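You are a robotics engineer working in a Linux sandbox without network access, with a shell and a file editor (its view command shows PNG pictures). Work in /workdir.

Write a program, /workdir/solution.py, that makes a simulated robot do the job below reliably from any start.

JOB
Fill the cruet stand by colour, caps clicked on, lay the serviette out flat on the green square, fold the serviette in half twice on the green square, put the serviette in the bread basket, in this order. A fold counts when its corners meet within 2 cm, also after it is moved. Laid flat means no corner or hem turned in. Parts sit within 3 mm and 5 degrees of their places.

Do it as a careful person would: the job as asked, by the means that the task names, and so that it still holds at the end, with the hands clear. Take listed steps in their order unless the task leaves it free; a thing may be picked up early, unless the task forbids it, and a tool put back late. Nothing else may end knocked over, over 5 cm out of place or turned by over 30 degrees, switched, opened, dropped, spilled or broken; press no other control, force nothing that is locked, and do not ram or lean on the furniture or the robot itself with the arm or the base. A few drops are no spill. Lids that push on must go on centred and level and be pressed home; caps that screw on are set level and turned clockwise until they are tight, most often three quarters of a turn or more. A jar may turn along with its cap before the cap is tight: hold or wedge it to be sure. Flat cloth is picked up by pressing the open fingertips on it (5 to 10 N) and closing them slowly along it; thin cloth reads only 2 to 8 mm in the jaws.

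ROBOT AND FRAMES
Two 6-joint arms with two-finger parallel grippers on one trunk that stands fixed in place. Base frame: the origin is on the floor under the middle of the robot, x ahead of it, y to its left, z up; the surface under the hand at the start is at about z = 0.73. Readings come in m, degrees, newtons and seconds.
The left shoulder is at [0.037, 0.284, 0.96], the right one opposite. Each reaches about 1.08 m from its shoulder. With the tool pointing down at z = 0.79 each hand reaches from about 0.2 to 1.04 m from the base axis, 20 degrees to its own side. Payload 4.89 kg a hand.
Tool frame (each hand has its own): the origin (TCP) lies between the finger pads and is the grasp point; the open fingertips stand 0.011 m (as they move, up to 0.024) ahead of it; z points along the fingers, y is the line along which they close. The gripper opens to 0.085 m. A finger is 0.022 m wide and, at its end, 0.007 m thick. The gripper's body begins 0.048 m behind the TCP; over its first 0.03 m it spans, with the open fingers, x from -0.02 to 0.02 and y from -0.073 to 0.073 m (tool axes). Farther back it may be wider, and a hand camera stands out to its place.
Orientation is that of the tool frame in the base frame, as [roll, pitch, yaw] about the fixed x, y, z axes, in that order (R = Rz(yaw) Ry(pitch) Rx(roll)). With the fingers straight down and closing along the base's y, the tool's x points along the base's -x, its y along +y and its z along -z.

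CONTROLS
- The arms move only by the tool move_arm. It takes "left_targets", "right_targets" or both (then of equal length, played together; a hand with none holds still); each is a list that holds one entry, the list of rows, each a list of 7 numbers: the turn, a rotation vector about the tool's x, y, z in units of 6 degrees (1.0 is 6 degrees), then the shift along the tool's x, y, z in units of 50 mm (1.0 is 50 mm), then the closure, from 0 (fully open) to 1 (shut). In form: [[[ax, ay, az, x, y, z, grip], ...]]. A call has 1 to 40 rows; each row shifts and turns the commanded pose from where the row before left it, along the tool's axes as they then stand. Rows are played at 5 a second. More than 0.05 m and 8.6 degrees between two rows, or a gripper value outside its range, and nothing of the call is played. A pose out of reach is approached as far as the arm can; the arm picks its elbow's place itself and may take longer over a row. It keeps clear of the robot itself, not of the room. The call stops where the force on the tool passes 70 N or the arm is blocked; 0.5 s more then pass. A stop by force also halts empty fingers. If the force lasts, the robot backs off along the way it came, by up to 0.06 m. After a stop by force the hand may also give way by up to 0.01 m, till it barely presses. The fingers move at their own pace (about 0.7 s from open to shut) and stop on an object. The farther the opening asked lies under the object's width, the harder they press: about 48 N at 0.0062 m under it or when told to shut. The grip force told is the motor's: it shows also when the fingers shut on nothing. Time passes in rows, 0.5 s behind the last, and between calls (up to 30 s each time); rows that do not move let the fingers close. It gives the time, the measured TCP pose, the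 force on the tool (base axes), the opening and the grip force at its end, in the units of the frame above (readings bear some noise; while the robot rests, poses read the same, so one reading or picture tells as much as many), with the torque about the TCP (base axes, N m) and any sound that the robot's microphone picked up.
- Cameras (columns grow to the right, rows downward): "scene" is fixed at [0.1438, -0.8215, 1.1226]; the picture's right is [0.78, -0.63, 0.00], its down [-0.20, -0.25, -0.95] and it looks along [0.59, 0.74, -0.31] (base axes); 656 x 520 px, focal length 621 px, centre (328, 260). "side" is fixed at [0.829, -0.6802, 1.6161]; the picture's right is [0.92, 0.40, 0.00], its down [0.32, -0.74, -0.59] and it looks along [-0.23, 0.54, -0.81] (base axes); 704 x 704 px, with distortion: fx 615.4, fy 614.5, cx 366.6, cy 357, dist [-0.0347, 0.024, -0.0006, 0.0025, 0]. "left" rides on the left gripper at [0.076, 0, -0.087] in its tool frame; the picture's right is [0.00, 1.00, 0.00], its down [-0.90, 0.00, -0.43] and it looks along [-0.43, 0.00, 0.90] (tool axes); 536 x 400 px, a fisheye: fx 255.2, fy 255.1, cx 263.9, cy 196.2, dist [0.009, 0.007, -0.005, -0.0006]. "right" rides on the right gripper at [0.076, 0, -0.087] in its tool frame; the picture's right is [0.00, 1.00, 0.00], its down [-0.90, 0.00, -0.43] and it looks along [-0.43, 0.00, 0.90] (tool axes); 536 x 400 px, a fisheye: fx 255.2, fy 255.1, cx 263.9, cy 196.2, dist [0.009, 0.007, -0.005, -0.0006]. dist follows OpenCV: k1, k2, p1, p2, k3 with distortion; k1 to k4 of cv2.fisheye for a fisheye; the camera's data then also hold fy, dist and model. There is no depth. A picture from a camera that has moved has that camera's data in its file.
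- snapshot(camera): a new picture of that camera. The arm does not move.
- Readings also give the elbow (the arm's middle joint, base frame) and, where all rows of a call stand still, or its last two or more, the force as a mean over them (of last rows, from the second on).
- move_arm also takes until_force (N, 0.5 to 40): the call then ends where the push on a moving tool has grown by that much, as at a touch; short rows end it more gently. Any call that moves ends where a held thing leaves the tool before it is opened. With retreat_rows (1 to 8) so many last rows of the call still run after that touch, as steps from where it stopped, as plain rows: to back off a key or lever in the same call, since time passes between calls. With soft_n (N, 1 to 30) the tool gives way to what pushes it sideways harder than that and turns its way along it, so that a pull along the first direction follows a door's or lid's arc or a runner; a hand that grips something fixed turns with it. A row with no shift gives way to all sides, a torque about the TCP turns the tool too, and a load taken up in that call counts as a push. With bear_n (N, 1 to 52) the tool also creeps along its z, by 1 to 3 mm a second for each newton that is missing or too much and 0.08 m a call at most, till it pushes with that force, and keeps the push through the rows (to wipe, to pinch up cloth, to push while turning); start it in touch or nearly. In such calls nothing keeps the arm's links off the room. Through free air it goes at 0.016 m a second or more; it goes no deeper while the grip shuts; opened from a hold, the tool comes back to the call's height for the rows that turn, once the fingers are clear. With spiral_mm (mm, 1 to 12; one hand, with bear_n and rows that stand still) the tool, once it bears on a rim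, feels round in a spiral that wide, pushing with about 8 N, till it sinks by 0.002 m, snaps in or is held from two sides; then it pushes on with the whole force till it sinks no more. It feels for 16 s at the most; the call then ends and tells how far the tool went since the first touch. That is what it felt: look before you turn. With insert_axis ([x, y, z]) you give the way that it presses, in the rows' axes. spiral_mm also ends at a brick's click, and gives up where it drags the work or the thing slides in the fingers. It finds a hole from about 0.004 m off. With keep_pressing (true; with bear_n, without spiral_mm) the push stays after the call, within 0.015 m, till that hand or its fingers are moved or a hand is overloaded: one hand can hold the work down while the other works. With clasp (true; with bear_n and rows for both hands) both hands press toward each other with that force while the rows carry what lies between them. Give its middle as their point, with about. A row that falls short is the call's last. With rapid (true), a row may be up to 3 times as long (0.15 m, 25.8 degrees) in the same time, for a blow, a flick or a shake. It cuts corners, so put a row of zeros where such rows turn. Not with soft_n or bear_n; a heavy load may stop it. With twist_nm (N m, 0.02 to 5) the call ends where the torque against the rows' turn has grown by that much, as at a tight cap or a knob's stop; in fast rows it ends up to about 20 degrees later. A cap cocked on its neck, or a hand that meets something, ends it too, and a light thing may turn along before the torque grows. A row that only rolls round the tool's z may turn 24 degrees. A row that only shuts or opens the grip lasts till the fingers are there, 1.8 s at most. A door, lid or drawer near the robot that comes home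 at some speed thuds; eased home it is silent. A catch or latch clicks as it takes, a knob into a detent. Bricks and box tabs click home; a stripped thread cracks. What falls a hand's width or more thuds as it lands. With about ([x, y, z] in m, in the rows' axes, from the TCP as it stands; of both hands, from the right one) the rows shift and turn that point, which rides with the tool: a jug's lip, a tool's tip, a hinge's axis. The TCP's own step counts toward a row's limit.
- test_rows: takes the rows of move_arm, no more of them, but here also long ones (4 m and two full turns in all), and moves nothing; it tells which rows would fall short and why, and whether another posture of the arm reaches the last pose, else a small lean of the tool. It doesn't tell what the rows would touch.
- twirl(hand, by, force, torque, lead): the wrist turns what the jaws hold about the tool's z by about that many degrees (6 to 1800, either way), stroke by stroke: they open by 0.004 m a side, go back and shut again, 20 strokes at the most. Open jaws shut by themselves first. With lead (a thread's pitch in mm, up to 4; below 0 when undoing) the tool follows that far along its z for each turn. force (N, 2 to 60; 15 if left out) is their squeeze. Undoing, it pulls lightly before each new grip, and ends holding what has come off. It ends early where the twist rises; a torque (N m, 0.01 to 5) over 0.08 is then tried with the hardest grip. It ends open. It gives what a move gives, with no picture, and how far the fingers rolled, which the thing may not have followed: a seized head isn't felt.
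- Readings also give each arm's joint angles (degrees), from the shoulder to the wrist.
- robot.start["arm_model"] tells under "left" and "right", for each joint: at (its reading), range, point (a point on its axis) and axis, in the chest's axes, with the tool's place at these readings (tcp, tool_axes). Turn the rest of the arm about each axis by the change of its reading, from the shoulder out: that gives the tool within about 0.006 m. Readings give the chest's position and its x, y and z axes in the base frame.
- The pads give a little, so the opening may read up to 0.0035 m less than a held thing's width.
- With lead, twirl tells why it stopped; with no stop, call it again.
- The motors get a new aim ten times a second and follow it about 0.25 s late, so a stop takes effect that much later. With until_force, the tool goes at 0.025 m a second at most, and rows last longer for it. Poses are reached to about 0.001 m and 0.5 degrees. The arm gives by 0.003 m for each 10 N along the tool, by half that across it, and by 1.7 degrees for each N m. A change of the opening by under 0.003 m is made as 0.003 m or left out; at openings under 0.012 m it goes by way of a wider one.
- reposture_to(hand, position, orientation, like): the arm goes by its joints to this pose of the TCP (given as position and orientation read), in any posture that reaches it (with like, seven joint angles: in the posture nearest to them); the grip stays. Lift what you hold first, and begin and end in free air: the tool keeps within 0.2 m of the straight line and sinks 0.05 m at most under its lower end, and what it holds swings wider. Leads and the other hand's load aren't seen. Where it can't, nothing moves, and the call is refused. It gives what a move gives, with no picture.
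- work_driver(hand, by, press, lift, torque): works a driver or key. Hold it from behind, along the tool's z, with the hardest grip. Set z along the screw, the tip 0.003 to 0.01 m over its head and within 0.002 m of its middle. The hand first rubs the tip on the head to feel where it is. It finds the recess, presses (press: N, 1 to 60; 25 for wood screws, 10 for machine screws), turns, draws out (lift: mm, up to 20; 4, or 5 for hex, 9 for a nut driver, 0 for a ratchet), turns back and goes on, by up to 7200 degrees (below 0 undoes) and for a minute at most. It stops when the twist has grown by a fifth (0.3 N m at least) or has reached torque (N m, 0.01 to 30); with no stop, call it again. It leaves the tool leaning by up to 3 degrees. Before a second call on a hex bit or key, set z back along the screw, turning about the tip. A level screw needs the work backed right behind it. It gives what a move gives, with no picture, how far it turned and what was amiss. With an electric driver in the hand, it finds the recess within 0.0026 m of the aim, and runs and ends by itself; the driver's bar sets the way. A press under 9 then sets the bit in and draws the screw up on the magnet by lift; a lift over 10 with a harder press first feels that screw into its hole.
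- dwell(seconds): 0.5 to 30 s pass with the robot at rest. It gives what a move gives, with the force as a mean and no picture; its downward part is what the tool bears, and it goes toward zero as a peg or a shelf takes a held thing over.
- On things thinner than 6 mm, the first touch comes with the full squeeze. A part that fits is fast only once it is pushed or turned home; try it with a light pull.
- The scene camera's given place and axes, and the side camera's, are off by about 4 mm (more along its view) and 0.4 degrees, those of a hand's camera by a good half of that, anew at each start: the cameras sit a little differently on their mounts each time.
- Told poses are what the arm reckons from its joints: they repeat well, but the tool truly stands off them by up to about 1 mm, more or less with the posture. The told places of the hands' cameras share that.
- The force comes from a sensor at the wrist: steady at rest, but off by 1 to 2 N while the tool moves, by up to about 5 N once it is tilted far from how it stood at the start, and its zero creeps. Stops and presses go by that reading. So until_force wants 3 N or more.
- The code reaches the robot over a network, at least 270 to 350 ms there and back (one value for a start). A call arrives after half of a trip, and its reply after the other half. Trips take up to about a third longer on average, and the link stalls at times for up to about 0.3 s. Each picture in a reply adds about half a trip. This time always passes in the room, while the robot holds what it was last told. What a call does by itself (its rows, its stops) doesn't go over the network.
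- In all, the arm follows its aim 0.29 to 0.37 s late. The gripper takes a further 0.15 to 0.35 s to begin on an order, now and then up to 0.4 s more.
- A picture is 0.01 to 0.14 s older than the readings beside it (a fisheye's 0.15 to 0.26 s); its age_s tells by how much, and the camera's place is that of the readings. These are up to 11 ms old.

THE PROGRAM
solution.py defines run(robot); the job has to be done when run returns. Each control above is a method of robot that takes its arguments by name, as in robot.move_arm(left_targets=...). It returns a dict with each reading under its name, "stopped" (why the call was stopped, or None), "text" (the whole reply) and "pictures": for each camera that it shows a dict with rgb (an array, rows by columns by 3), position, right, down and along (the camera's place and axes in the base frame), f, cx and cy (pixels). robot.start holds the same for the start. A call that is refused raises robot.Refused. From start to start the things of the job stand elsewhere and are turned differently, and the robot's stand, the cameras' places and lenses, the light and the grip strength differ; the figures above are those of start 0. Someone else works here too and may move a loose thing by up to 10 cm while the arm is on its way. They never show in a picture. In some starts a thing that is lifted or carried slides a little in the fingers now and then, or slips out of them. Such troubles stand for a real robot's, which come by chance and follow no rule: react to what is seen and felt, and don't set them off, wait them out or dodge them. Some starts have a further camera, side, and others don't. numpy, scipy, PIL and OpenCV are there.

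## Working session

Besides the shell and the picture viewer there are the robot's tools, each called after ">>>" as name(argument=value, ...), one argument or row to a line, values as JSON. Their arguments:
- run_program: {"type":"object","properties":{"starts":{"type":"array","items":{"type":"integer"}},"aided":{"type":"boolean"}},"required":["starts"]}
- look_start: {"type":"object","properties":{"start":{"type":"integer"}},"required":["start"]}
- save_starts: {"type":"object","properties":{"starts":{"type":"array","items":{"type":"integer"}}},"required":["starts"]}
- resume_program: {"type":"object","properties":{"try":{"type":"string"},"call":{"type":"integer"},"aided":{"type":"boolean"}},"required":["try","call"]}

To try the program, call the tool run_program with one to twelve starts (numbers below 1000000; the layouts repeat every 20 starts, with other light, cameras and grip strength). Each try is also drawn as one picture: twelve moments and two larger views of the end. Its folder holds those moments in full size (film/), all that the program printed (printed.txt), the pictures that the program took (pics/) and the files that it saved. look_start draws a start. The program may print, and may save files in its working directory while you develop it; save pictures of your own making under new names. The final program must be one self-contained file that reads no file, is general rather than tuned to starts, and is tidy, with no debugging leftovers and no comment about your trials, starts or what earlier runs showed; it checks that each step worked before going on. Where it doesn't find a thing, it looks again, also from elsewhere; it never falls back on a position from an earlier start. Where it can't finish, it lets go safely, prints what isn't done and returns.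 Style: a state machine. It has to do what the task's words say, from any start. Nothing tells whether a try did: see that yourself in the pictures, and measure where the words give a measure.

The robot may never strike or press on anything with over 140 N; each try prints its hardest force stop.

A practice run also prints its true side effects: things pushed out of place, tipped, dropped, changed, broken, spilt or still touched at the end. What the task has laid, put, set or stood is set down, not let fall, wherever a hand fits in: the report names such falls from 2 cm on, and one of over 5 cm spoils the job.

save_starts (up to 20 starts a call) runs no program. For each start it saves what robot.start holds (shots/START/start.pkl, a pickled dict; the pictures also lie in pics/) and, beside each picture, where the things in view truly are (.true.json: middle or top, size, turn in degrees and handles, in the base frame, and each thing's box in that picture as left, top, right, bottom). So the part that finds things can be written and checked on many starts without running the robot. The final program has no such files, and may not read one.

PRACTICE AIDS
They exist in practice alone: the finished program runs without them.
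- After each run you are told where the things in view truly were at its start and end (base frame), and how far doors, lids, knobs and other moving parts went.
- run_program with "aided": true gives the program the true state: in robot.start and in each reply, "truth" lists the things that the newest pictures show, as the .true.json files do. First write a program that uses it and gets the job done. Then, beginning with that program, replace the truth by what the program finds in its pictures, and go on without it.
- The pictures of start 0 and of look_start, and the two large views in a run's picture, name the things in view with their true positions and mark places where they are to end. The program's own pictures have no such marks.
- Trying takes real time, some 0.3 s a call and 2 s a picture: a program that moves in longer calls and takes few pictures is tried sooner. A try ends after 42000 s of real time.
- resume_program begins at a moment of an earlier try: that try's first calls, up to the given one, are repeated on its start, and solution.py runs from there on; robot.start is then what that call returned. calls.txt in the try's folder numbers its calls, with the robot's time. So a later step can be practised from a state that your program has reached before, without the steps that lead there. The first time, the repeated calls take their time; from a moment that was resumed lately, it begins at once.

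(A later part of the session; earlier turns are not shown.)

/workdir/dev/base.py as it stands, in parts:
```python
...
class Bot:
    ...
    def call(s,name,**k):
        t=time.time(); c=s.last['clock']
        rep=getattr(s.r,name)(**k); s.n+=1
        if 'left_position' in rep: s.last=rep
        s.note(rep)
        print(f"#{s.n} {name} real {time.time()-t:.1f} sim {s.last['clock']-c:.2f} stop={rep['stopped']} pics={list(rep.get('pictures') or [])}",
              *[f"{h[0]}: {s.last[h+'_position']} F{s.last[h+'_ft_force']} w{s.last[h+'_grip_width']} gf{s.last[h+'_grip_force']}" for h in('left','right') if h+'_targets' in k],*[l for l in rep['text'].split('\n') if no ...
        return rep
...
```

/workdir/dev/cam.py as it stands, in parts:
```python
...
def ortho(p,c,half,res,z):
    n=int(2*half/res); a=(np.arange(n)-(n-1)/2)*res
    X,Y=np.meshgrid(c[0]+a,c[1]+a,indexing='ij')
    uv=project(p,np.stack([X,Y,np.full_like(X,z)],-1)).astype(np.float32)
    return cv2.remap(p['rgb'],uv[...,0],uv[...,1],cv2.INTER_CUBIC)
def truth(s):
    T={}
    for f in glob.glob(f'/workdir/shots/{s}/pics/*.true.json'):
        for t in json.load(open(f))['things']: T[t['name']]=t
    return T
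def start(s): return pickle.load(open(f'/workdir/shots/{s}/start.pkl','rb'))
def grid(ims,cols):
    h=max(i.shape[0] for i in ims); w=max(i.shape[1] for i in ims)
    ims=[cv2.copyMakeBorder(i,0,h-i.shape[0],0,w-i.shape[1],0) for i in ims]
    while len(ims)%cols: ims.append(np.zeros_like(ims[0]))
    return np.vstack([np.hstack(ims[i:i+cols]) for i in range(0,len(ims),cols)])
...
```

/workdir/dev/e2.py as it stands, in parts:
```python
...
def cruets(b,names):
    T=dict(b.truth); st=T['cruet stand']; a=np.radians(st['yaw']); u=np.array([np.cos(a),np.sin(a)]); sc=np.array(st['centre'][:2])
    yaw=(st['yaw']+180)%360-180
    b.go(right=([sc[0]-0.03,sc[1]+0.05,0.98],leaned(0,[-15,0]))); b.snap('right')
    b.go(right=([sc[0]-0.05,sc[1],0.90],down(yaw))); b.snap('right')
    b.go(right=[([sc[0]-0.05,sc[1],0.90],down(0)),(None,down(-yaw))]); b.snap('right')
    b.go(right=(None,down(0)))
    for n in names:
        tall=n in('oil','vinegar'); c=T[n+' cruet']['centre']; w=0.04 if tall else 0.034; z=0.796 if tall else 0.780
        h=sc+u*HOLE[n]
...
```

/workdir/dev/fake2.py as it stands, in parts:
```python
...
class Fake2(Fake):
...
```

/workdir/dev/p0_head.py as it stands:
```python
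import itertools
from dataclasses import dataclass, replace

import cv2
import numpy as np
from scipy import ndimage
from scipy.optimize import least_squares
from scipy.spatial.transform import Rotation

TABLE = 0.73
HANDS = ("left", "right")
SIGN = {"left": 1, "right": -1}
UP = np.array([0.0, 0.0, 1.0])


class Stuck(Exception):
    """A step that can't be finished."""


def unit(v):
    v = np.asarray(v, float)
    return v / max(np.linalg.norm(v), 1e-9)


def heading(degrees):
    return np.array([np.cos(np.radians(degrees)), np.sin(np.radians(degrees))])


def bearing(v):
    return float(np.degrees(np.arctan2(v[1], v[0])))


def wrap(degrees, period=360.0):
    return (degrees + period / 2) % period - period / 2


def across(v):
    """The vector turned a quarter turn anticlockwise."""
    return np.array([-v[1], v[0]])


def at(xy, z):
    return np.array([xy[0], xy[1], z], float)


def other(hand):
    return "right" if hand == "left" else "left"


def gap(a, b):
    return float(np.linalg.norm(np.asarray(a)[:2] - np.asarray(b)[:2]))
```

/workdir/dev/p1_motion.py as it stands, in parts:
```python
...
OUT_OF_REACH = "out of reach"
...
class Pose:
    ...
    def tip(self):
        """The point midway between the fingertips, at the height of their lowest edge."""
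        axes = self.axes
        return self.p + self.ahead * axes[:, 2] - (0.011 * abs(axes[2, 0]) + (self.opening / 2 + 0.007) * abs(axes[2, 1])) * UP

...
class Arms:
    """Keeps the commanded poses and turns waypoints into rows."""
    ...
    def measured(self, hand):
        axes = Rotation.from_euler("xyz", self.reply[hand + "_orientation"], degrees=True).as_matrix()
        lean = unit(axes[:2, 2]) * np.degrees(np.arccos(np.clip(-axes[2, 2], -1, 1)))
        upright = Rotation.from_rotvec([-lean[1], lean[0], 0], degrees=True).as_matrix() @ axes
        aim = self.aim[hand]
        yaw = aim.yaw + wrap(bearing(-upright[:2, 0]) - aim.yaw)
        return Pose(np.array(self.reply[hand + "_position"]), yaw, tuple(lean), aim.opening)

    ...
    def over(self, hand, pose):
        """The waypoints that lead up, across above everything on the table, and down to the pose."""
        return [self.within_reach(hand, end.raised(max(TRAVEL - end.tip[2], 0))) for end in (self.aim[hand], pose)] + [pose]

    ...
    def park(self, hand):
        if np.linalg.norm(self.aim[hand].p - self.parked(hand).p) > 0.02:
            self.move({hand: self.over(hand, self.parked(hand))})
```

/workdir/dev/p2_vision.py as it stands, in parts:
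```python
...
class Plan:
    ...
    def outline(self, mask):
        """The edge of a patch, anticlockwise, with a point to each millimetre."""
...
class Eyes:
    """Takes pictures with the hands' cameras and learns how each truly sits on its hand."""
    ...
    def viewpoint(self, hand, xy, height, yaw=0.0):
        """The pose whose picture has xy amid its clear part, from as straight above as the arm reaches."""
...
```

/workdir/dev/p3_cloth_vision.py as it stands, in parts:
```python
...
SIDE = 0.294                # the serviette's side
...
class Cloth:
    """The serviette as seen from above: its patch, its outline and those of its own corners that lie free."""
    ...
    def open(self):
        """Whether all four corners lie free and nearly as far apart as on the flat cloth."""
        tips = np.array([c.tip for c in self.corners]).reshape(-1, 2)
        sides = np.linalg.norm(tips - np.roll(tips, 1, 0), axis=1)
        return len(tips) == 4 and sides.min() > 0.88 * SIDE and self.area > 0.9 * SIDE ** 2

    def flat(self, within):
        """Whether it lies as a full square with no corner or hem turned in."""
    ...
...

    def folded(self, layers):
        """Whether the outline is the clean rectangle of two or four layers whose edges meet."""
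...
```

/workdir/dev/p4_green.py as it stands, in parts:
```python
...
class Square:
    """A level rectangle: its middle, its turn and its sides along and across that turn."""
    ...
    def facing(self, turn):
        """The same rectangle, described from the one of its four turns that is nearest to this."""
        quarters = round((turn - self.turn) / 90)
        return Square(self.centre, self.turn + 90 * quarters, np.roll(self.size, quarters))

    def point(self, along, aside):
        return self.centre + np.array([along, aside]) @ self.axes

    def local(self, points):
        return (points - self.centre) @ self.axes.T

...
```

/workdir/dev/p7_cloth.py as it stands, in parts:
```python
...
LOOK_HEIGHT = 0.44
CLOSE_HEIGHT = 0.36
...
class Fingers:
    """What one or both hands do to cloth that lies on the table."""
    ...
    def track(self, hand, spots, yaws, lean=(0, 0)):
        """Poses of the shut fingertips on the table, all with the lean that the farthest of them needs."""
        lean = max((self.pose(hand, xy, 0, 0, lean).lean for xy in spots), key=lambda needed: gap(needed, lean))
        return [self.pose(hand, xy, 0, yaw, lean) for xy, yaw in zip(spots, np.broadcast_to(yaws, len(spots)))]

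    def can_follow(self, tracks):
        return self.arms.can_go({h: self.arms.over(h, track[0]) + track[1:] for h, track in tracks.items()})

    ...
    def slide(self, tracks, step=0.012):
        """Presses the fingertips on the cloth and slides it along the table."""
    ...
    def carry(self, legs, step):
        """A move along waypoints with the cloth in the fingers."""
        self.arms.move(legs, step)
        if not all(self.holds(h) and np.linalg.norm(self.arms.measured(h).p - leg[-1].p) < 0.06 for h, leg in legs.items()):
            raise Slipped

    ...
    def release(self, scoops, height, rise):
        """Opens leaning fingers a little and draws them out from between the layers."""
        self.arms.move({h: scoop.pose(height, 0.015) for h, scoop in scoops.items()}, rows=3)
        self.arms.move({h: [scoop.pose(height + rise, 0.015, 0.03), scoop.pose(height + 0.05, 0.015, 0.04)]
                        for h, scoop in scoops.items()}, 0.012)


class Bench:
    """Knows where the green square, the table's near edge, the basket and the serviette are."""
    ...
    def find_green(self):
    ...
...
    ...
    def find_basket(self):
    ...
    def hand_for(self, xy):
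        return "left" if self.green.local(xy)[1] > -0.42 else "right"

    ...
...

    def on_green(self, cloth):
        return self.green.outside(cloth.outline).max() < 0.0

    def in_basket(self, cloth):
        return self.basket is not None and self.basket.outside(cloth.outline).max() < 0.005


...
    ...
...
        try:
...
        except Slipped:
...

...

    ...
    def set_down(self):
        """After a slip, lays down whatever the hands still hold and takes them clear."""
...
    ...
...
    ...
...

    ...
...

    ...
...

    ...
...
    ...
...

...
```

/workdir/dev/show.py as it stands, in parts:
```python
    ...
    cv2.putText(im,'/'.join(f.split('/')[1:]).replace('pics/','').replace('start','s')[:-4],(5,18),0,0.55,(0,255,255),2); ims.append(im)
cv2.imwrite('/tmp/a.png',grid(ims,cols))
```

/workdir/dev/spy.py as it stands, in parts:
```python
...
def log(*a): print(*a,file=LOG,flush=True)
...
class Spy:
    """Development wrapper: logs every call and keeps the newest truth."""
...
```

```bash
                plan = Plan(self.eyes.look("left", xy, LOOK_HEIGHT), xy, 0.45, TABLE, 0.002)
                patch = green_patch(plan)
                if patch.sum() * plan.cell ** 2 < 0.02:
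                    break
                square = Square.around(plan.xy[patch])
                if abs(square.size[0] - square.size[1]) < 0.015 and square.size.min() > SIDE + 0.03:
                    return self.measure_green(plan.view, square)
                xy = square.centre + 0.5 * (square.centre - xy)
        raise Stuck("the green square is not to be seen")

    def measure_green(self, first, square):
        views = [first] + [self.eyes.look("left", square.centre, height, yaw)
                           for height, yaw in ((LOOK_HEIGHT, 90), (0.33, 0), (LOOK_HEIGHT, -90))]
        sightings = [(view, green_edges(view, square), None) for view in views]
        shape = lambda x: Square(x[:2], np.degrees(x[2]), (x[3], x[3]))
        misfit = lambda x, view, pixels, _: shape(x).outside(view.points(pixels, TABLE))
        self.green = shape(self.eyes.calibrate("left", [s for s in sightings if len(s[1]) > 8], misfit,
                                               [*square.centre, np.radians(square.turn), square.size.mean()]))
        self.edge = -wood_before(View(views[1].picture, self.eyes.mount["left"]), self.green)

    def feel_edge(self):
        """Touches the table's near edge with the side of the shut fingers."""
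        arms, green = self.arms, self.green
        start, end = (self.fingers.pose("right", green.point(self.edge + run, -0.05), -0.008, green.turn) for run in (-0.035, 0.01))
        arms.park("left")
        if not arms.move({"right": arms.over("right", start)}) and arms.move({"right": end}, 0.004, until_force=4):
            self.edge = green.local(arms.measured("right").tip[:2])[0] + 0.011
        arms.move({"right": [start, start.raised(0.05)]})

    def find_basket(self):
        places = [self.green.point(*place) for place in ((0.15, -0.65), (0.05, -0.4), (0, -0.8), (0.3, -0.55))]
        for xy in places if self.basket is None else [self.basket.centre] + places:
            for _ in range(3):
                basket = basket_in(self.eyes.look("right", xy, CLOSE_HEIGHT), xy)
                if basket is None:
                    break
                if gap(basket.centre, xy) < 0.04:
                    self.basket = basket
                    return
                xy = basket.centre
        raise Stuck("the basket is not to be seen")

    def hand_for(self, xy):
        return "left" if self.green.local(xy)[1] > -0.42 else "right"

    def look(self, height):
        """Finds the cloth, first where it was last, and takes it in from above."""
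        places = [self.green.point(*place) for place in ((0, -0.3), (0, 0), (0.1, -0.6), (0, 0.3), (0.25, -0.2))]
        for xy in places if self.where is None else [self.where] + places:
            for _ in range(4):
                plan = Plan(self.eyes.look(self.hand_for(xy), xy, height), xy, 0.32)
                cloth = Cloth(plan, self.on_table(plan.xy, 0.006))
                if not cloth.found:
                    break
                self.where = (cloth.points.min(0) + cloth.points.max(0)) / 2
                if cloth.whole and gap(self.where, xy) < 0.07:
                    return cloth
                xy, height = self.where, height + (0 if cloth.whole else 0.04)
        raise Stuck("the serviette is not to be seen")

    def look_again(self, cloth):
        """Adds a picture from farther left, which shows whether the corners lie on the table."""
        second = self.eyes.look("left", self.where + [0, 0.14], LOOK_HEIGHT)
        return Cloth(cloth.plan, cloth.table, Plan(second, self.where, 0.32))

    def on_table(self, points, margin):
        """Whether points lie so far clear of the table's near edge."""
        return self.green.local(points)[..., 0] > self.edge + margin

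    def overhangs(self, cloth):
        return not self.on_table(cloth.outline, 0.009).all()

    def on_green(self, cloth):
        return self.green.outside(cloth.outline).max() < 0.0

    def in_basket(self, cloth):
        return self.basket is not None and self.basket.outside(cloth.outline).max() < 0.005


# ---------------------------------------------------------------- spreading the serviette

CORNER_GRIP = 0.036         # from a corner's tip to where it is pinched
CORNER_PRESS = 0.024        # and to where a fingertip slides it


def lay_path(end, trail, length):
    """Places and heights along which a hanging length of cloth is swept onto the table and drawn out to the end."""
    return [(end + run * trail, height) for run, height in
            ((length + 0.055, length + 0.012), (length - 0.015, length - 0.03), (0.012, 0.025), (0, 0.003))]


def yaws_for(turn):
    """The first and last yaw of a hand that turns by so much and ends with its fingers closing along x."""
    last = 90 if turn > 0 else -90
    return last - turn, last


class Lay:
    """The way of two hands that hold one hem; the cloth is to end beyond them (1) or between them and the robot (-1)."""

    def __init__(self, fingers, green, centre, beyond, yaws):
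        self.fingers, self.green, self.centre, self.yaws = fingers, green, centre, yaws
        self.trail = beyond * green.axes[0]
        self.path = lay_path(centre - self.trail * (SIDE / 2 - 0.035), self.trail, SIDE - 0.025)

    def pair(self, xy, height, apart):
        aside, crowd = self.green.axes[1], np.clip((0.21 - apart) * 200, 0, 22)
        return {h: self.fingers.pose(h, xy + SIGN[h] * aside * apart / 2, height, self.green.turn + self.yaws[h],
                                     -SIGN[h] * crowd * aside, level=height < 0.03) for h in HANDS}

    def top(self, apart):
        return self.pair(self.path[1][0], SIDE + 0.06, apart)

    def lift(self, grips):
        top = self.top(min(gap(grips["left"].tip, grips["right"].tip) - 0.005, 0.205))
        return {h: [grips[h].raised(0.02), self.fingers.arms.within_reach(h, grips[h].raised(0.26)), top[h]] for h in HANDS}

    def down(self, apart):
        stages = [self.pair(xy, height, apart) for xy, height in self.path]
        return {h: [stage[h] for stage in stages] for h in HANDS}


class Spreader:
    """Works a crumpled cloth flat on the green square, a step at a time."""

    def __init__(self, bench):
        self.bench, self.arms, self.fingers = bench, bench.arms, bench.fingers
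        self.steps = []
        self.best = 0.0         # the largest area so far
        self.stale = 0          # the steps since it last grew
        self.chance = np.random.default_rng(0)

    def streak(self, step):
        """How many times in a row this step was the last one taken."""
        return len(list(itertools.takewhile(step.__eq__, reversed(self.steps))))

    def step(self, cloth):
        self.best, self.stale = (cloth.area, 0) if cloth.area > self.best + 0.003 else (self.best, self.stale + 1)
        try:
            self.choose(cloth)
        except Slipped:
            self.set_down()

    def start_afresh(self):
        self.best, self.stale = 0.0, 0

    def choose(self, cloth):
        bench = self.bench
        if cloth.open and self.streak("square up") < 3 and self.square_up(cloth):
            return
        ear = cloth.dog_ear() if self.streak("lift") else None
        if ear and self.steps.count("peel") < 2 + 2 * self.steps.count("shake out"):
            return self.peel(*ear)
        if self.stale > 9 or bench.hand_for(bench.where) == "right":
            return self.shake_out(cloth)
        if min(self.streak("lift"), self.stale) < 2:
            if cloth.corners and not cloth.open:
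                cloth = bench.look_again(cloth)
            plan = self.plan_lift(cloth.hems())
            if not plan and self.stale:
                plan = self.plan_lift(cloth.part_hems(0.19 if self.stale < 3 else 0.14))
            if plan:
                return self.lift_and_lay(*plan)
        return self.tease(cloth)

    def square_up(self, cloth):
        """Slides two corners of an open cloth to their places, so that the rest is drawn flat behind them."""
        arms, green, options = self.arms, self.bench.green, []
        tips, ideal = cloth.squared()
        shift = green.centre - tips.mean(0)
        slack = np.array([(tip - place) @ c.inward for tip, place, c in zip(tips, ideal, cloth.corners)]).clip(0)
        for i in range(4):
            pair = [i, (i + 1) % 4]
            out = heading(green.facing(bearing(tips[pair].mean(0) - tips.mean(0))).turn)
            need, sideways = shift @ out, shift @ across(out)
            most = max(need, 0.025)
            middle = green.centre + out * np.clip(0.025 - need, 0, 0.028) - across(out) * (sideways - np.clip(sideways, -most, most))
            starts = [tips[k] + CORNER_PRESS * cloth.corners[k].inward for k in pair]
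            ends = [middle + (SIDE / 2 + 0.002 - CORNER_PRESS / np.sqrt(2)) * (out + side * across(out)) for side in (-1, 1)]
            options.append((need + 2 * slack[pair].sum(), middle, starts, ends))
        for _, middle, starts, ends in sorted(options, key=lambda option: -option[0])[:2]:
            order = np.argsort([-(start @ [0.5, 1]) for start in starts])
            tracks = {h: self.fingers.track(h, [starts[k], ends[k]], bearing(starts[k] - arms.base[h][:2]))
                      for h, k in zip(HANDS, order)}
            if self.bench.on_table(np.array(starts), 0.02).all() and self.fingers.can_follow(tracks):
                self.steps.append("square up")
                self.fingers.slide(tracks)
                self.bench.where = middle
                return True
        return False

    def tease(self, cloth):
        """Drags the cloth by a free corner, else by its rim, so that what lies tucked under it trails out."""
        self.steps.append("tease")
        bench, green, count, options = self.bench, self.bench.green, self.streak("tease"), []
        by_rim = count % 3 == 1 and cloth.area < 0.7 * SIDE ** 2
        core = cloth.core(0.014)
        nearest = cloth.outline[np.argmin(cloth.outline @ green.axes[0])]
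        room = Square(green.point(0.02, -0.08), green.turn, (0.32, 0.48))
        for way in map(heading, range(0, 360, 15)):
            grips = [(c.tip + CORNER_PRESS * c.inward, -(c.ahead, c.behind)[k] @ way + 0.3 * ((count + k) % 2))
                     for c in cloth.corners if -c.inward @ way > 0.2 for k in (0, 1)]
            if not grips or by_rim:
                grips = [(core[np.argmax(core @ way)], -2.0 if cloth.corners and not by_rim else 0.0)]
            for start, merit in grips:
                runs = [run for run in np.arange(0.04, 0.25, 0.01) if room.outside(start + run * way) < 0
                        and (way @ green.axes[0] >= 0 or bench.on_table(nearest + run * way, 0.04))]
                if runs and bench.on_table(start, 0.015):
                    end = start + max(runs) * way
                    options.append((merit + 5 * max(runs) - gap(end, room.centre) + 0.2 * self.chance.random(), start, end))
        if not options:
            raise Stuck("the serviette lies where it can't be dragged")
        _, start, end = max(options, key=lambda option: option[0])
        self.fingers.slide({"left": self.fingers.track("left", [start, end], wrap(bearing(end - start) + 90, 180))}, 0.02)
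        bench.where = bench.where + 0.8 * (end - start)

    def peel(self, spot, out):
        """Draws a corner that is folded under out over the table's edge and back, which strips it open."""
        self.steps.append("peel")
        green = self.bench.green
        turn = wrap(green.turn + 180 - bearing(out))
        shares = np.linspace(0, 1, 2 + int(abs(turn) / 25))
        pivot, radius = green.point(0.01, 0), 0.19
        arc = [pivot + radius * heading(bearing(out) + share * turn) for share in shares[1:]]
        first, last = yaws_for(turn)
        spots = [spot] + arc + [green.point(self.bench.edge + run, 0) for run in (0.01, 0.022, 0.034, 0.046, 0.062)]
        self.fingers.slide({"left": self.fingers.track("left", spots, list(first + shares * turn) + 5 * [last])}, 0.02)
        self.bench.where = green.centre

    def shake_out(self, cloth):
        """Lifts the cloth by one spot of its rim, so that its folds fall open."""
        self.steps.append("shake out")
        self.start_afresh()
        bench, box, core = self.bench, cloth.box(), cloth.core(0.02)
        hand, out = bench.hand_for(bench.where), box.axes[np.argmin(box.size)]
        out = out * np.sign(out.sum())
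        spot, floor = box.centre + out * box.size.min() / 2 + across(out) * self.chance.uniform(-0.04, 0.04), 0.0
        if bench.basket is not None and bench.basket.outside(core).min() < -0.04:
            spot, floor = bench.basket.centre, 0.006
        spot = core[np.argmin(np.linalg.norm(core - spot, axis=1))]
        first, last = yaws_for(wrap(90 - bearing(out)))
        grip = self.fingers.pose(hand, spot, floor, first, opening=PINCH, level=True)
        if self.fingers.approach({hand: grip}):
            self.fingers.pinch(hand, grip)
            self.sweep(hand, last)

    def sweep(self, hand, yaw):
        """Lays what hangs from one hand out along the table."""
        arms, fingers, green = self.arms, self.fingers, self.bench.green
        end, aim, aside = green.point(0.02, 0.1 if hand == "left" else -0.05), arms.aim[hand], green.axes[1]
        up = arms.within_reach(hand, aim.raised(max(TABLE + 0.34 - aim.tip[2], 0)))
        fingers.carry({hand: [up] + [fingers.pose(hand, xy, height, yaw) for xy, height in lay_path(end, -aside, 0.33)]}, 0.035)
        fingers.unpinch({hand: (0, 0)})
        self.bench.where = end - 0.17 * aside

    def plan_lift(self, hems):
        """The best way for both hands to take the ends of a hem and lay the cloth down again, or None."""
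        arms, bench, plans = self.arms, self.bench, []
        inset = CORNER_GRIP + 0.006 * (self.steps.count("slip") % 3)
        for a, b in hems:
            for corners, beyond in (({"left": a, "right": b}, 1), ({"left": b, "right": a}, -1)):
                turn = wrap(bearing(corners["left"].tip - corners["right"].tip) - 90)
                if -105 < turn < 75 and all(bench.on_table(c.tip + inset * c.inward, 0.03) for c in (a, b)):
                    merit = min(a.match, b.match) + 0.15 * beyond - abs(turn) / 500 - 20 * max(a.height, b.height)
                    plans.append((merit + 0.15 * self.stale * self.chance.random(), corners, beyond, turn))
        for _, corners, beyond, turn in sorted(plans, key=lambda plan: -plan[0]):
            crowd = np.clip((0.26 - gap(corners["left"].tip, corners["right"].tip)) * 170, 0, 24)
            grips, drifts, yaws = {}, {}, {}
            for hand, corner in corners.items():
                spot, yaw = corner.tip + inset * corner.inward, -SIGN[hand] * (90 - 45 * beyond)
                start = yaw + turn + wrap(bearing(corner.inward) - yaw - turn)
                azimuth = bearing(spot - arms.base[hand][:2])
                flip = 0 if abs(start - azimuth) < 145 else -180 * np.sign(start - azimuth)
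                grips[hand] = self.fingers.pose(hand, spot, 0, start + flip, crowd * corner.inward, PINCH, True)
                drifts[hand] = -SIGN[hand] * beyond * across(corner.inward) * PINCH / 2
                yaws[hand] = yaw + flip
            for aside in (0, -0.07, -0.14, -0.21):
                lay = Lay(self.fingers, bench.green, bench.green.point(0.02 * beyond, aside), beyond, yaws)
                lift, down = lay.lift(grips), lay.down(SIDE - 0.04)
                legs = {h: arms.over(h, grips[h])[1:] + lift[h] + down[h] for h in HANDS}
                if all(arms.reaches(h, pose) for h in HANDS for pose in legs[h]) and arms.can_go(legs):
                    return grips, drifts, lay
        return None

    def lift_and_lay(self, grips, drifts, lay):
        """Lifts the cloth by two corners, draws their hem taut and lays it down with the rest trailing out behind."""
        self.steps.append("lift")
        arms, fingers = self.arms, self.fingers
        if not fingers.approach(grips):
            return
        for hand in HANDS:
            fingers.pinch(hand, grips[hand], drift=drifts[hand])
        fingers.carry(lay.lift({h: arms.aim[h] for h in HANDS}), 0.035)
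        arms.move(lay.top(SIDE - 0.02), 0.005, until_force=3)
        if not all(map(fingers.holds, HANDS)):
            raise Slipped
        fingers.carry(lay.down(gap(arms.measured("left").tip, arms.measured("right").tip) - 0.005), 0.03)
        fingers.unpinch({h: 0.025 * unit(SIGN[h] * lay.green.axes[1] - lay.trail) for h in HANDS})
        self.bench.where = lay.centre

    def set_down(self):
        """After a slip, lays down whatever the hands still hold and takes them clear."""
        self.steps.append("slip")
        arms, fingers = self.arms, self.fingers
        shut = [h for h in HANDS if arms.aim[h].opening < 0.001]
        low = [h for h in shut if arms.measured(h).tip[2] < TABLE + 0.02]
        keepers = [h for h in shut if h not in low and fingers.holds(h)][:1]
        if low:
            fingers.unpinch({h: (0, 0) for h in low})
        for hand in HANDS:
            if hand not in keepers:
                arms.move({hand: arms.aim[hand].spread(PINCH).raised(0.03)})
                if keepers:
                    arms.park(hand)
        for hand in keepers:
            try:
                self.sweep(hand, float(np.clip(arms.aim[hand].yaw, -90, 90)))
            except Slipped:
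                arms.move({hand: arms.aim[hand].spread(PINCH)})


# ---------------------------------------------------------------- folding the serviette

OVERHANG = 0.023            # so far the cloth stands out over the table's edge to be taken by its faces
CLEARANCE = 0.016           # from the table's edge to the middle of a fingertip that passes it
BITE = 0.021                # how far in from the cloth's side the fingertips take it
FOLD_OPENING, CARRY_OPENING = 0.06, 0.075
SLANTS = ((12, 12, 15), (12, 20, 15), (12, 12, 7), (6, 20, 15))     # left and right hand at the edge, right hand at the end


class Turnover:
    """The way of a hand that takes a near corner at the table's edge and turns it over onto the far one."""

    def __init__(self, bench, hand, near, far, layers, slants):
        side, green = SIGN[hand], bench.green
        beyond, high = {1: (-0.004, 0.06), 2: (0.003, 0.072)}[layers]
        start = np.array([bench.edge - CLEARANCE, near[1] - side * BITE])
        end = far + (start - near) * [-1, 1] + [beyond, -side * 0.003]
        first, last = (slants[0], 15) if hand == "left" else slants[1:]

        def scoop(share):
            turned = np.clip((share - 0.05) / 0.85, 0, 1)
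            way = green.turn - side * (90 - first + turned * (first + last))
            return Scoop(green.point(*(start + share * (end - start))), way, side * 180 * turned, 52 - 2 * turned)

        run, self.low = end[0] - start[0], 0.012
        self.first, self.last = scoop(0), scoop(1)
        self.arc = [self.first.pose(self.low, back=-0.003)] + [scoop(share).pose(height) for share, height in (
            (0.05, 0.028), (high / run, high), (0.5, high), (1 - 0.8 * (high - self.low) / run, high), (1, self.low))]


class Folder:
    """Folds the flat cloth from the table's edge and carries it to the basket; places are in the green square's axes."""

    def __init__(self, bench):
        self.bench, self.arms, self.fingers = bench, bench.arms, bench.fingers
        self.lanes = {}
        self.loose = 0.0        # the bearing from the folded cloth's middle to its loose hems or corners
        self.size = SIDE / 2    # the side of the cloth when folded twice

    def ends(self, cloth):
        """The near and far corners; those that hang over the edge are reckoned from the far ones."""
        green = self.bench.green
        near, far = ({h: green.local(pair[h]) for h in HANDS} for pair in cloth.ends(green.turn))
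        if self.bench.overhangs(cloth):
            near = {h: far[h] + SIDE * unit(near[h] - far[h]) for h in HANDS}
        return near, far

    def plan_fold(self, near, far, layers):
        for slants in SLANTS:
            turns = {h: Turnover(self.bench, h, near[h], far[h], layers, slants) for h in HANDS}
            if self.fingers.can_follow({h: turn.first.entry(FOLD_OPENING) + turn.arc for h, turn in turns.items()}):
                return turns
        return None

    def lane(self, layers):
        """Where across the green square both arms can best fold a cloth of so many layers."""
        if layers not in self.lanes:
            green, half = self.bench.green, SIDE / 2 / layers
            room = green.size[1] / 2 - half - 0.008
            lanes = np.linspace(-room, room, 7 * layers)
            ideal = lambda lane: [{h: np.array([self.bench.edge - OVERHANG + run, lane + SIGN[h] * half]) for h in HANDS}
                                  for run in (0, SIDE)]
            good = [lane for lane in lanes if self.plan_fold(*ideal(lane), layers)]
            if not good:
                raise Stuck("the arms can't reach round the table's edge")
            self.lanes[layers] = np.mean(good)
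        return self.lanes[layers]

    def slide_end(self, pair, outward, along, aside, inset):
        """Presses the cloth just inside a pair of corners and draws that end out to a place."""
        green, line = self.bench.green, pair["left"] - pair["right"]
        half = np.linalg.norm(line) / 2 - 0.02
        crowd = np.clip((0.2 - 2 * half) * 200, 0, 20)
        tracks = {}
        for h in HANDS:
            start = pair[h] + outward * inset * across(unit(line)) - SIGN[h] * 0.02 * unit(line)
            spots = [green.point(*start), green.point(along - outward * inset, aside + SIGN[h] * half)]
            tracks[h] = self.fingers.track(h, spots, green.turn, -SIGN[h] * crowd * green.axes[1])
        self.fingers.slide(tracks)
        self.bench.where = green.point(along - outward * SIDE / 2, aside)

    def to_edge(self, cloth, layers):
        self.slide_end(self.ends(cloth)[0], -1, self.bench.edge - OVERHANG, self.lane(layers), 0.04)

    def draw_back(self, cloth):
        far = self.ends(cloth)[1]
        self.slide_end(far, 1, SIDE / 2 - 0.01, (far["left"][1] + far["right"][1]) / 2, 0.025)

    def hangs_well(self, cloth, layers):
        """Whether the cloth lies square to the table's edge and stands out over it as it should."""
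        near, far = self.ends(cloth)
        return (cloth.roughness() < 0.014 and all(abs(gap(*pair.values()) - SIDE / layers) < 0.014 for pair in (near, far))
                and all(abs(self.bench.edge - near[h][0] - OVERHANG) < 0.009 and abs(near[h][1] - far[h][1]) < 0.02 for h in HANDS))

    def fold(self, cloth, layers):
        """Takes both near corners by their faces and lays them on the far ones."""
        arms, fingers = self.arms, self.fingers
        near, far = self.ends(cloth)
        turns = self.plan_fold(near, far, layers)
        if not turns:
            raise Slipped
        firsts, arcs = {h: turn.first for h, turn in turns.items()}, {h: turn.arc for h, turn in turns.items()}
        fingers.scoop(firsts, FOLD_OPENING)
        try:
            fingers.carry({h: arc[:2] for h, arc in arcs.items()}, 0.015)
            fingers.carry({h: arc[2:] for h, arc in arcs.items()}, 0.022)
        except Slipped:
            gone = int(np.argmin([np.linalg.norm(pose.p - arms.aim["left"].p) for pose in arcs["left"]]))
            if gone < len(arcs["left"]) - 1:
                arms.move({h: arcs[h][:max(gone, 1)][::-1] + [firsts[h].pose(0.001)] for h in HANDS}, 0.022)
                fingers.unscoop(firsts, FOLD_OPENING)
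                raise
        arms.move({h: arc[-1] for h, arc in arcs.items()}, 0.01)
        fingers.release({h: turn.last for h, turn in turns.items()}, turns["left"].low, 0.0)
        self.loose = 0.0 if layers == 1 else self.loose / 2
        self.bench.where = self.bench.green.point(*(far["left"] + far["right"]) / 2 - [SIDE / 4, 0])

    def askew(self, cloth):
        """The turn that would bring the halved cloth's loose hems to the right."""
        box, turn = cloth.box(), self.bench.green.turn
        self.loose += wrap(box.turn + 90 * np.argmin(box.size) - turn - self.loose, 180)
        return wrap(-90 - self.loose, 180)

    def turn_half(self, cloth):
        """Turns the halved cloth end on to the robot, with a fingertip near each of two opposite corners."""
        green, turn = self.bench.green, 0.85 * self.askew(cloth)
        near, far = cloth.ends(green.turn + self.loose)
        for pair in ((far["left"], near["right"]), (far["right"], near["left"])):
            middle, arm = np.mean(pair, 0), (pair[0] - pair[1]) / 2
            arm = arm * np.sign(arm @ heading(green.turn + 45)) * (1 - 0.029 / np.linalg.norm(arm))
            for aside in self.lane(2) - np.arange(0, 0.16, 0.05):
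                goal, shares = green.point(-0.04, aside), np.linspace(0, 1, 8)
                tracks = {h: self.fingers.track(h, [middle + share * (goal - middle) + SIGN[h] * (np.linalg.norm(arm) + 0.0015 * share)
                                                    * heading(bearing(arm) + share * turn) for share in shares],
                                                -30 - 15 * SIGN[h] + (shares - 1) * turn) for h in HANDS}
                if self.fingers.can_follow(tracks):
                    self.fingers.slide(tracks)
                    self.loose, self.bench.where = self.loose + turn, goal
                    return
        raise Stuck("the arms can't turn the folded serviette")

    def quarter(self, cloth):
        """The square of the cloth that is folded twice, described so that its loose corners are near right."""
        green, box = self.bench.green, cloth.box()
        if self.bench.overhangs(cloth):
            box = box.facing(green.turn)
            box = Square(box.point((box.size[0] - self.size) / 2, 0), box.turn, (self.size, box.size[1]))
        box = box.facing(green.turn + self.loose + 135)
        self.loose = box.turn - green.turn - 135
        if not self.bench.overhangs(cloth):
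            self.size = box.size[0]
        return box

    def corner_scoop(self, aside):
        green = self.bench.green
        return Scoop(green.point(self.bench.edge - CLEARANCE, aside + BITE), green.turn + 75, -180)

    def corners_to_edge(self, cloth):
        """Turns and slides the folded cloth under the open fingers, so that its loose corners stand out over the edge."""
        green, box = self.bench.green, self.quarter(cloth)
        turn = 1.08 * np.clip(wrap(green.turn - box.turn), -95, 95)
        asides = green.local(box.centre)[1] + np.array([0, -0.03, 0.03, -0.06, 0.06, -0.1, 0.1])
        aside = next((a for a in asides if all(self.fingers.can_follow({"right": self.corner_scoop(a - SIDE / 4 + off).entry(CARRY_OPENING)})
                                               for off in (-0.015, 0.015))), asides[0])
        goal = green.point(self.bench.edge - OVERHANG + self.size / 2, aside)
        pose = lambda xy, yaw: self.fingers.pose("left", xy, 0, green.turn + yaw, opening=FULL_OPEN, level=True)
        self.fingers.slide({"left": [pose(box.centre, -turn / 2), pose((box.centre + goal) / 2, turn / 2), pose(goal, turn / 2)]})
        self.loose, self.bench.where = self.loose + turn, goal

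    def loose_corner(self, cloth):
        """The loose corners' place if they stand out over the edge as they should, else None."""
        green, box = self.bench.green, self.quarter(cloth)
        corner = green.local(box.point(*-box.size / 2))
        return corner if abs(wrap(box.turn - green.turn)) < 10 and abs(self.bench.edge - corner[0] - OVERHANG - 0.002) < 0.009 else None

    def into_basket(self, corner):
        """Takes all four corners at once and draws the cloth over the basket's rim, so that it lands flat."""
        bench, arms, fingers, green = self.bench, self.arms, self.fingers, self.bench.green
        grip = self.corner_scoop(corner[1])
        arms.park("left")
        fingers.scoop({"right": grip}, CARRY_OPENING)
        lifted = lambda by, height: Scoop(grip.spot + by @ green.axes, green.turn + 70, -180, 48).pose(height)
        lookout = fingers.pose("right", bench.basket.point(0.06, 0.28), 0.25, green.turn - 15)
        fingers.carry({"right": [grip.pose(0.03), lifted((0.04, 0.03), 0.15), lifted((0.08, 0), 0.24), lookout]}, 0.03)
        seen = basket_in(bench.eyes.take("right"), bench.basket.centre)
        if seen and gap(seen.centre, bench.basket.centre) > 0.015:
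            bench.basket = seen
        basket, bench.where = bench.basket, bench.basket.centre
        scoops = [(Scoop(basket.point(along, aside), basket.turn + way, -180, 48), height) for along, aside, way, height in (
            (0.087, 0.179, 70, 0.23), (0.062, 0.135, 70, 0.17), (0.017, 0.057, 85, 0.11), (-0.02, -0.008, 97, 0.063),
            (-0.041, -0.043, 100, 0.039))]
        poses = [scoop.pose(height) for scoop, height in scoops]
        fingers.carry({"right": poses[:1]}, 0.03)
        fingers.carry({"right": poses[1:]}, 0.013)
        fingers.release({"right": scoops[-1][0]}, scoops[-1][1], 0.012)


EOF
python3 - <<'EOF'
p='/workdir/dev/p3_cloth_vision.py'; s=open(p).read()
s=s.replace('''    def folded(self, layers):''','''    def roughness(self):
        """How far the outline strays from its rectangle."""
        return np.abs(self.box().outside(self.outline)).max()

    def folded(self, layers):''')
open(p,'w').write(s)
EOF
```

```text
(no output)
```

```bash
cd /workdir; python3 - <<'EOF'
p='/workdir/dev/p7_cloth.py'; s=open(p).read()
a=s.index("    def askew(self, cloth):"); b=s.index("    def quarter(self, cloth):")
s=s[:a]+'''    def askew(self, cloth):
        """The turn that would bring the halved cloth's loose hems to the right or, if they are near it, to the left."""
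        box = cloth.box()
        self.loose = wrap(self.loose + wrap(box.turn + 90 * np.argmin(box.size) - self.bench.green.turn - self.loose, 180))
        turn = wrap(-90 - self.loose)
        return turn if abs(turn) < 120 else wrap(turn, 180)

    def turn_half(self, cloth):
        """Turns the halved cloth end on to the robot, with a fingertip near each of the two corners that lead."""
        green, turn = self.bench.green, 0.85 * self.askew(cloth)
        box = cloth.box().facing(green.turn + self.loose)
        arm = (box.size / 2 - 0.022) * [-np.sign(turn), 1] @ box.axes
        arm = arm * np.sign(arm @ heading(green.turn + 90 - turn / 2))
        shares = np.linspace(0, 1, 8)
        offsets = np.array([(np.linalg.norm(arm) + 0.0015 * share) * heading(bearing(arm) + share * turn) for share in shares])
        for aside in self.lane(2) - np.arange(0, 0.16, 0.05):
            goal = green.point(-0.04, aside)
            middles = box.centre + np.outer(shares, goal - box.centre)
            tracks = {h: self.fingers.track(h, middles + SIGN[h] * offsets, -30 - 15 * SIGN[h] + (shares - 1) * turn) for h in HANDS}
            if self.fingers.can_follow(tracks):
                self.fingers.slide(tracks)
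                self.loose, self.bench.where = self.loose + turn, goal
                return
        raise Stuck("the arms can't turn the folded serviette")

'''+s[b:]
s=s.replace('''        fingers.carry({"right": poses[1:]}, 0.013)
        fingers.release(''','''        if arms.move({"right": poses[1:]}, 0.013) and np.linalg.norm(arms.aim["right"].p - poses[-1].p) > 0.02:
            raise Slipped
        fingers.release(''')
s=s.replace('''        low = [h for h in shut if arms.measured(h).tip[2] < TABLE + 0.02]
''','''        low = [h for h in shut if arms.measured(h).tip[2] < TABLE + 0.02 and np.linalg.norm(arms.aim[h].lean) < 45]
''')
s=s.replace('''    def corner_scoop(self, aside):''','''    def keeps_shape(self, cloth):
        """Whether the cloth that was folded twice is still a square of its size."""
        return cloth.roughness() < 0.02 and np.abs(self.quarter(cloth).size - 0.152).max() < 0.018

    def corner_scoop(self, aside):''')
open(p,'w').write(s)
EOF
cat > dev/p8_job.py <<'EOF'
# ---------------------------------------------------------------- the job

MOST_CLOTH_LOOKS = 75


class Job:
    """The state machine: each state does one thing and returns the next state, or None at the end."""

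    def __init__(self, robot):
        self.arms = Arms(robot)
        self.eyes = Eyes(self.arms)
        self.bench = Bench(self.arms, self.eyes)
        self.spreader, self.folder = Spreader(self.bench), Folder(self.bench)
        self.cloth = None
        self.looks = 0
        self.layers = 0         # 1 once the cloth lay flat on the green square, then 2 and 4

    def survey(self):
        self.bench.find_green()
        self.bench.feel_edge()
        return self.check_cloth

    def look_at_cloth(self):
        self.looks += 1
        if self.looks > MOST_CLOTH_LOOKS:
            raise Stuck("the serviette didn't come right")
        self.cloth = self.bench.look(CLOSE_HEIGHT if self.layers == 4 else LOOK_HEIGHT)
        return self.cloth

    def check_cloth(self):
        """Looks at the cloth and picks the step that it is ready for."""
        bench, folder, cloth = self.bench, self.folder, self.look_at_cloth()
        if self.layers == 2 and cloth.folded(4):
            self.layers = 4
            bench.find_basket()
        if self.layers == 4 and folder.keeps_shape(cloth):
            if bench.in_basket(cloth):
                return None
            if bench.hand_for(cloth.centre) == "left":
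                return self.corners_to_edge if folder.loose_corner(cloth) is None else self.put_in_basket
        if self.layers in (1, 2) and cloth.folded(2):
            self.layers = 2
            return self.turn_half if abs(folder.askew(cloth)) > 25 else self.bring_to_edge
        if cloth.flat(0.008 + 0.0005 * min(self.spreader.steps.count("square up"), 8)) and bench.on_green(cloth):
            self.layers = 1
            return self.bring_to_edge
        if self.layers:
            self.layers = 0
            self.spreader.start_afresh()
        return self.spread

    def spread(self):
        self.spreader.step(self.cloth)
        return self.check_cloth

    def turn_half(self):
        self.folder.turn_half(self.cloth)
        return self.check_cloth

    def bring_to_edge(self):
        self.folder.to_edge(self.cloth, self.layers)
        return self.fold if self.folder.hangs_well(self.look_at_cloth(), self.layers) else self.draw_back

    def draw_back(self):
        if self.bench.overhangs(self.cloth):
            self.folder.draw_back(self.cloth)
        return self.check_cloth

    def fold(self):
        try:
            self.folder.fold(self.cloth, self.layers)
        except Slipped:
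            self.look_at_cloth()
            return self.draw_back
        return self.check_cloth

    def corners_to_edge(self):
        self.folder.corners_to_edge(self.cloth)
        return self.check_cloth

    def put_in_basket(self):
        try:
            self.folder.into_basket(self.folder.loose_corner(self.cloth))
        except Slipped:
            self.spreader.set_down()
        return self.check_cloth


EOF
cat > dev/e16.py <<'EOF'
# dry run of the folding moves over the empty green square
def fake(box,edge_x):
    c=Cloth.__new__(Cloth); pts=[]
    q=[box.point(*(box.size/2*s)) for s in ((-1,-1),(1,-1),(1,1),(-1,1))]
    for a,b in zip(q,q[1:]+q[:1]): pts+=list(np.linspace(a,b,200,endpoint=False))
    c.outline=np.array(pts); c.outline[:,0]=np.maximum(c.outline[:,0],edge_x+0.006); c.centre=c.outline.mean(0); return c
def run(robot):
    r=Spy(robot); job=Job(r); B,F=job.bench,job.folder; arms=job.arms; t=r.truth['green square']['top']
    B.green=G=Square(t[:2],0,(0.379,0.379)); B.edge=-0.225; B.feel_edge(); xe=G.point(B.edge,0)[0]; B.basket=Square(r.truth['basket']['top'][:2],0,(0.2,0.2))
    Fingers.holds=lambda s,h:True; bad=[]
    mv=arms.move
    def move(*a,**k):
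        out=mv(*a,**k)
        if out: bad.append((tag,r.n,out[:40],arms.reply['text'][arms.reply['text'].find('out of reach')-12:][:170] if out==OUT_OF_REACH else ''))
        return out
    arms.move=move
    def look(c): job.eyes.arms.park('right'); p=job.eyes.viewpoint('left',c.centre,LOOK_HEIGHT); arms.move({'left':arms.over('left',p)}); return c
    pf=F.plan_fold; res=[]
    def plan(n,f,l):
        out=pf(n,f,l); res.append('-' if not out else str([k for k,s in enumerate(SLANTS) if abs(Turnover(B,'right',n['right'],f['right'],l,s).last.way-out['right'].last.way)+abs(Turnover(B,'right',n['right'],f['right'],l,s).first.way-out['right'].first.way)+abs(Turnover(B,'left',n['left'],f['left'],l,s).first.way-out['left'].first.way)<1e-6][0])); return out
    F.plan_fold=plan
    try:
        tag='edge1'; F.to_edge(look(fake(Square(G.centre,0,(SIDE,SIDE)),xe)),1); res.append(' '); l1=F.lane(1)
        c=look(fake(Square(G.point(B.edge-OVERHANG+SIDE/2,l1),0,(SIDE,SIDE)),xe)); assert F.hangs_well(c,1)
        tag='fold1'; F.fold(c,1); res.append(' ')
        tag='turn'; F.turn_half(look(fake(Square(G.point(-0.033,l1),0,(0.147,SIDE)),xe))); l2=F.lane(2); res.append(' '); w=B.where
        c=look(fake(Square(w,14,(SIDE,0.147)),xe)); log(F.askew(c),F.loose); tag='edge2'; F.to_edge(c,2)
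        c=look(fake(Square(G.point(B.edge-OVERHANG+SIDE/2,l2),0,(SIDE,0.147)),xe)); assert F.hangs_well(c,2)
        tag='fold2'; F.fold(c,2)
        tag='twist'; F.corners_to_edge(look(fake(Square(G.point(-0.033,l2),0,(0.149,0.149)),xe))); w2=B.where
        c=look(fake(Square(w2,0,(0.149,0.149)),xe)); k=F.loose_corner(c); tag='carry'; F.into_basket(k)
        print(t[:2],round(B.edge,4),'lanes',round(l1,3),round(l2,3),'turn at',round(G.local(w)[1],3),'quarter',round(G.local(w2)[1],3),''.join(res))
    except (Stuck,Slipped) as e: print(t[:2],tag,repr(e),''.join(res))
    for b in bad[:4]: print(b)
EOF
cat > dev/mk.sh <<'EOF'
#!/bin/bash
cd /workdir; cat dev/p0_head.py dev/p1_motion.py dev/p2_vision.py dev/p3_cloth_vision.py dev/p4_green.py dev/p7_cloth.py dev/p8_job.py dev/spy.py "$@" > solution.py
EOF
dev/mk.sh dev/e16.py; cat > /tmp/t2.py <<'EOF'
import sys; sys.path.insert(0,'/workdir/dev'); sys.path.insert(0,'/workdir')
import os; os.makedirs('/tmp/w',exist_ok=True); os.chdir('/tmp/w')
from fake2 import *
f=Fake2(8); mv=f.move_arm
def m(**k):
    r=mv(**k)
    if 'until_force' in k: r=dict(r,stopped='touch'); r['right_position']=[0.359]+r['right_position'][1:]
    return r
f.move_arm=m
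S.run(f)
EOF
python3 /tmp/t2.py; tail -5 /tmp/w/log.txt | cut -c1-200
```

```text
[0.6, 0.3] -0.23 lanes 0.0 0.0 turn at -0.0 quarter 0.0 0000000 0 00000000000000 0
#88 t1 c0.0 snapshot {'camera': 'right'}  
#89 t1 c0.0 mv   R[0.8339, -0.2077, 0.9761] F[0, 0, 0] w0.0016 
#90 t1 c0.0 mv   R[0.7151, -0.4306, 0.785] F[0, 0, 0] w0.0016 
#91 t1 c0.0 mv   R[0.7142, -0.4256, 0.7906] F[0, 0, 0] w0.015000000000000005 
#92 t1 c0.0 mv   R[0.7211, -0.4649, 0.8406] F[0, 0, 0] w0.015000000000000005 
```

```bash
cd /workdir; python3 - <<'EOF'
import sys; sys.path.insert(0,'dev')
from cam import *
ims=[]
for s in range(20):
    st=start(s); T=truth(s); p=st['pictures']['right']; c=np.array(T['cruet stand']['centre'][:2])
    im=ortho(p,c+[-0.05,0.05],0.33,0.002,0.74)[::-1,::-1,::-1].copy(); cv2.putText(im,str(s),(5,20),0,0.7,(0,0,255),2); ims.append(im)
cv2.imwrite('/tmp/a.png',grid(ims,5))
EOF
```

```text
(no output)
```

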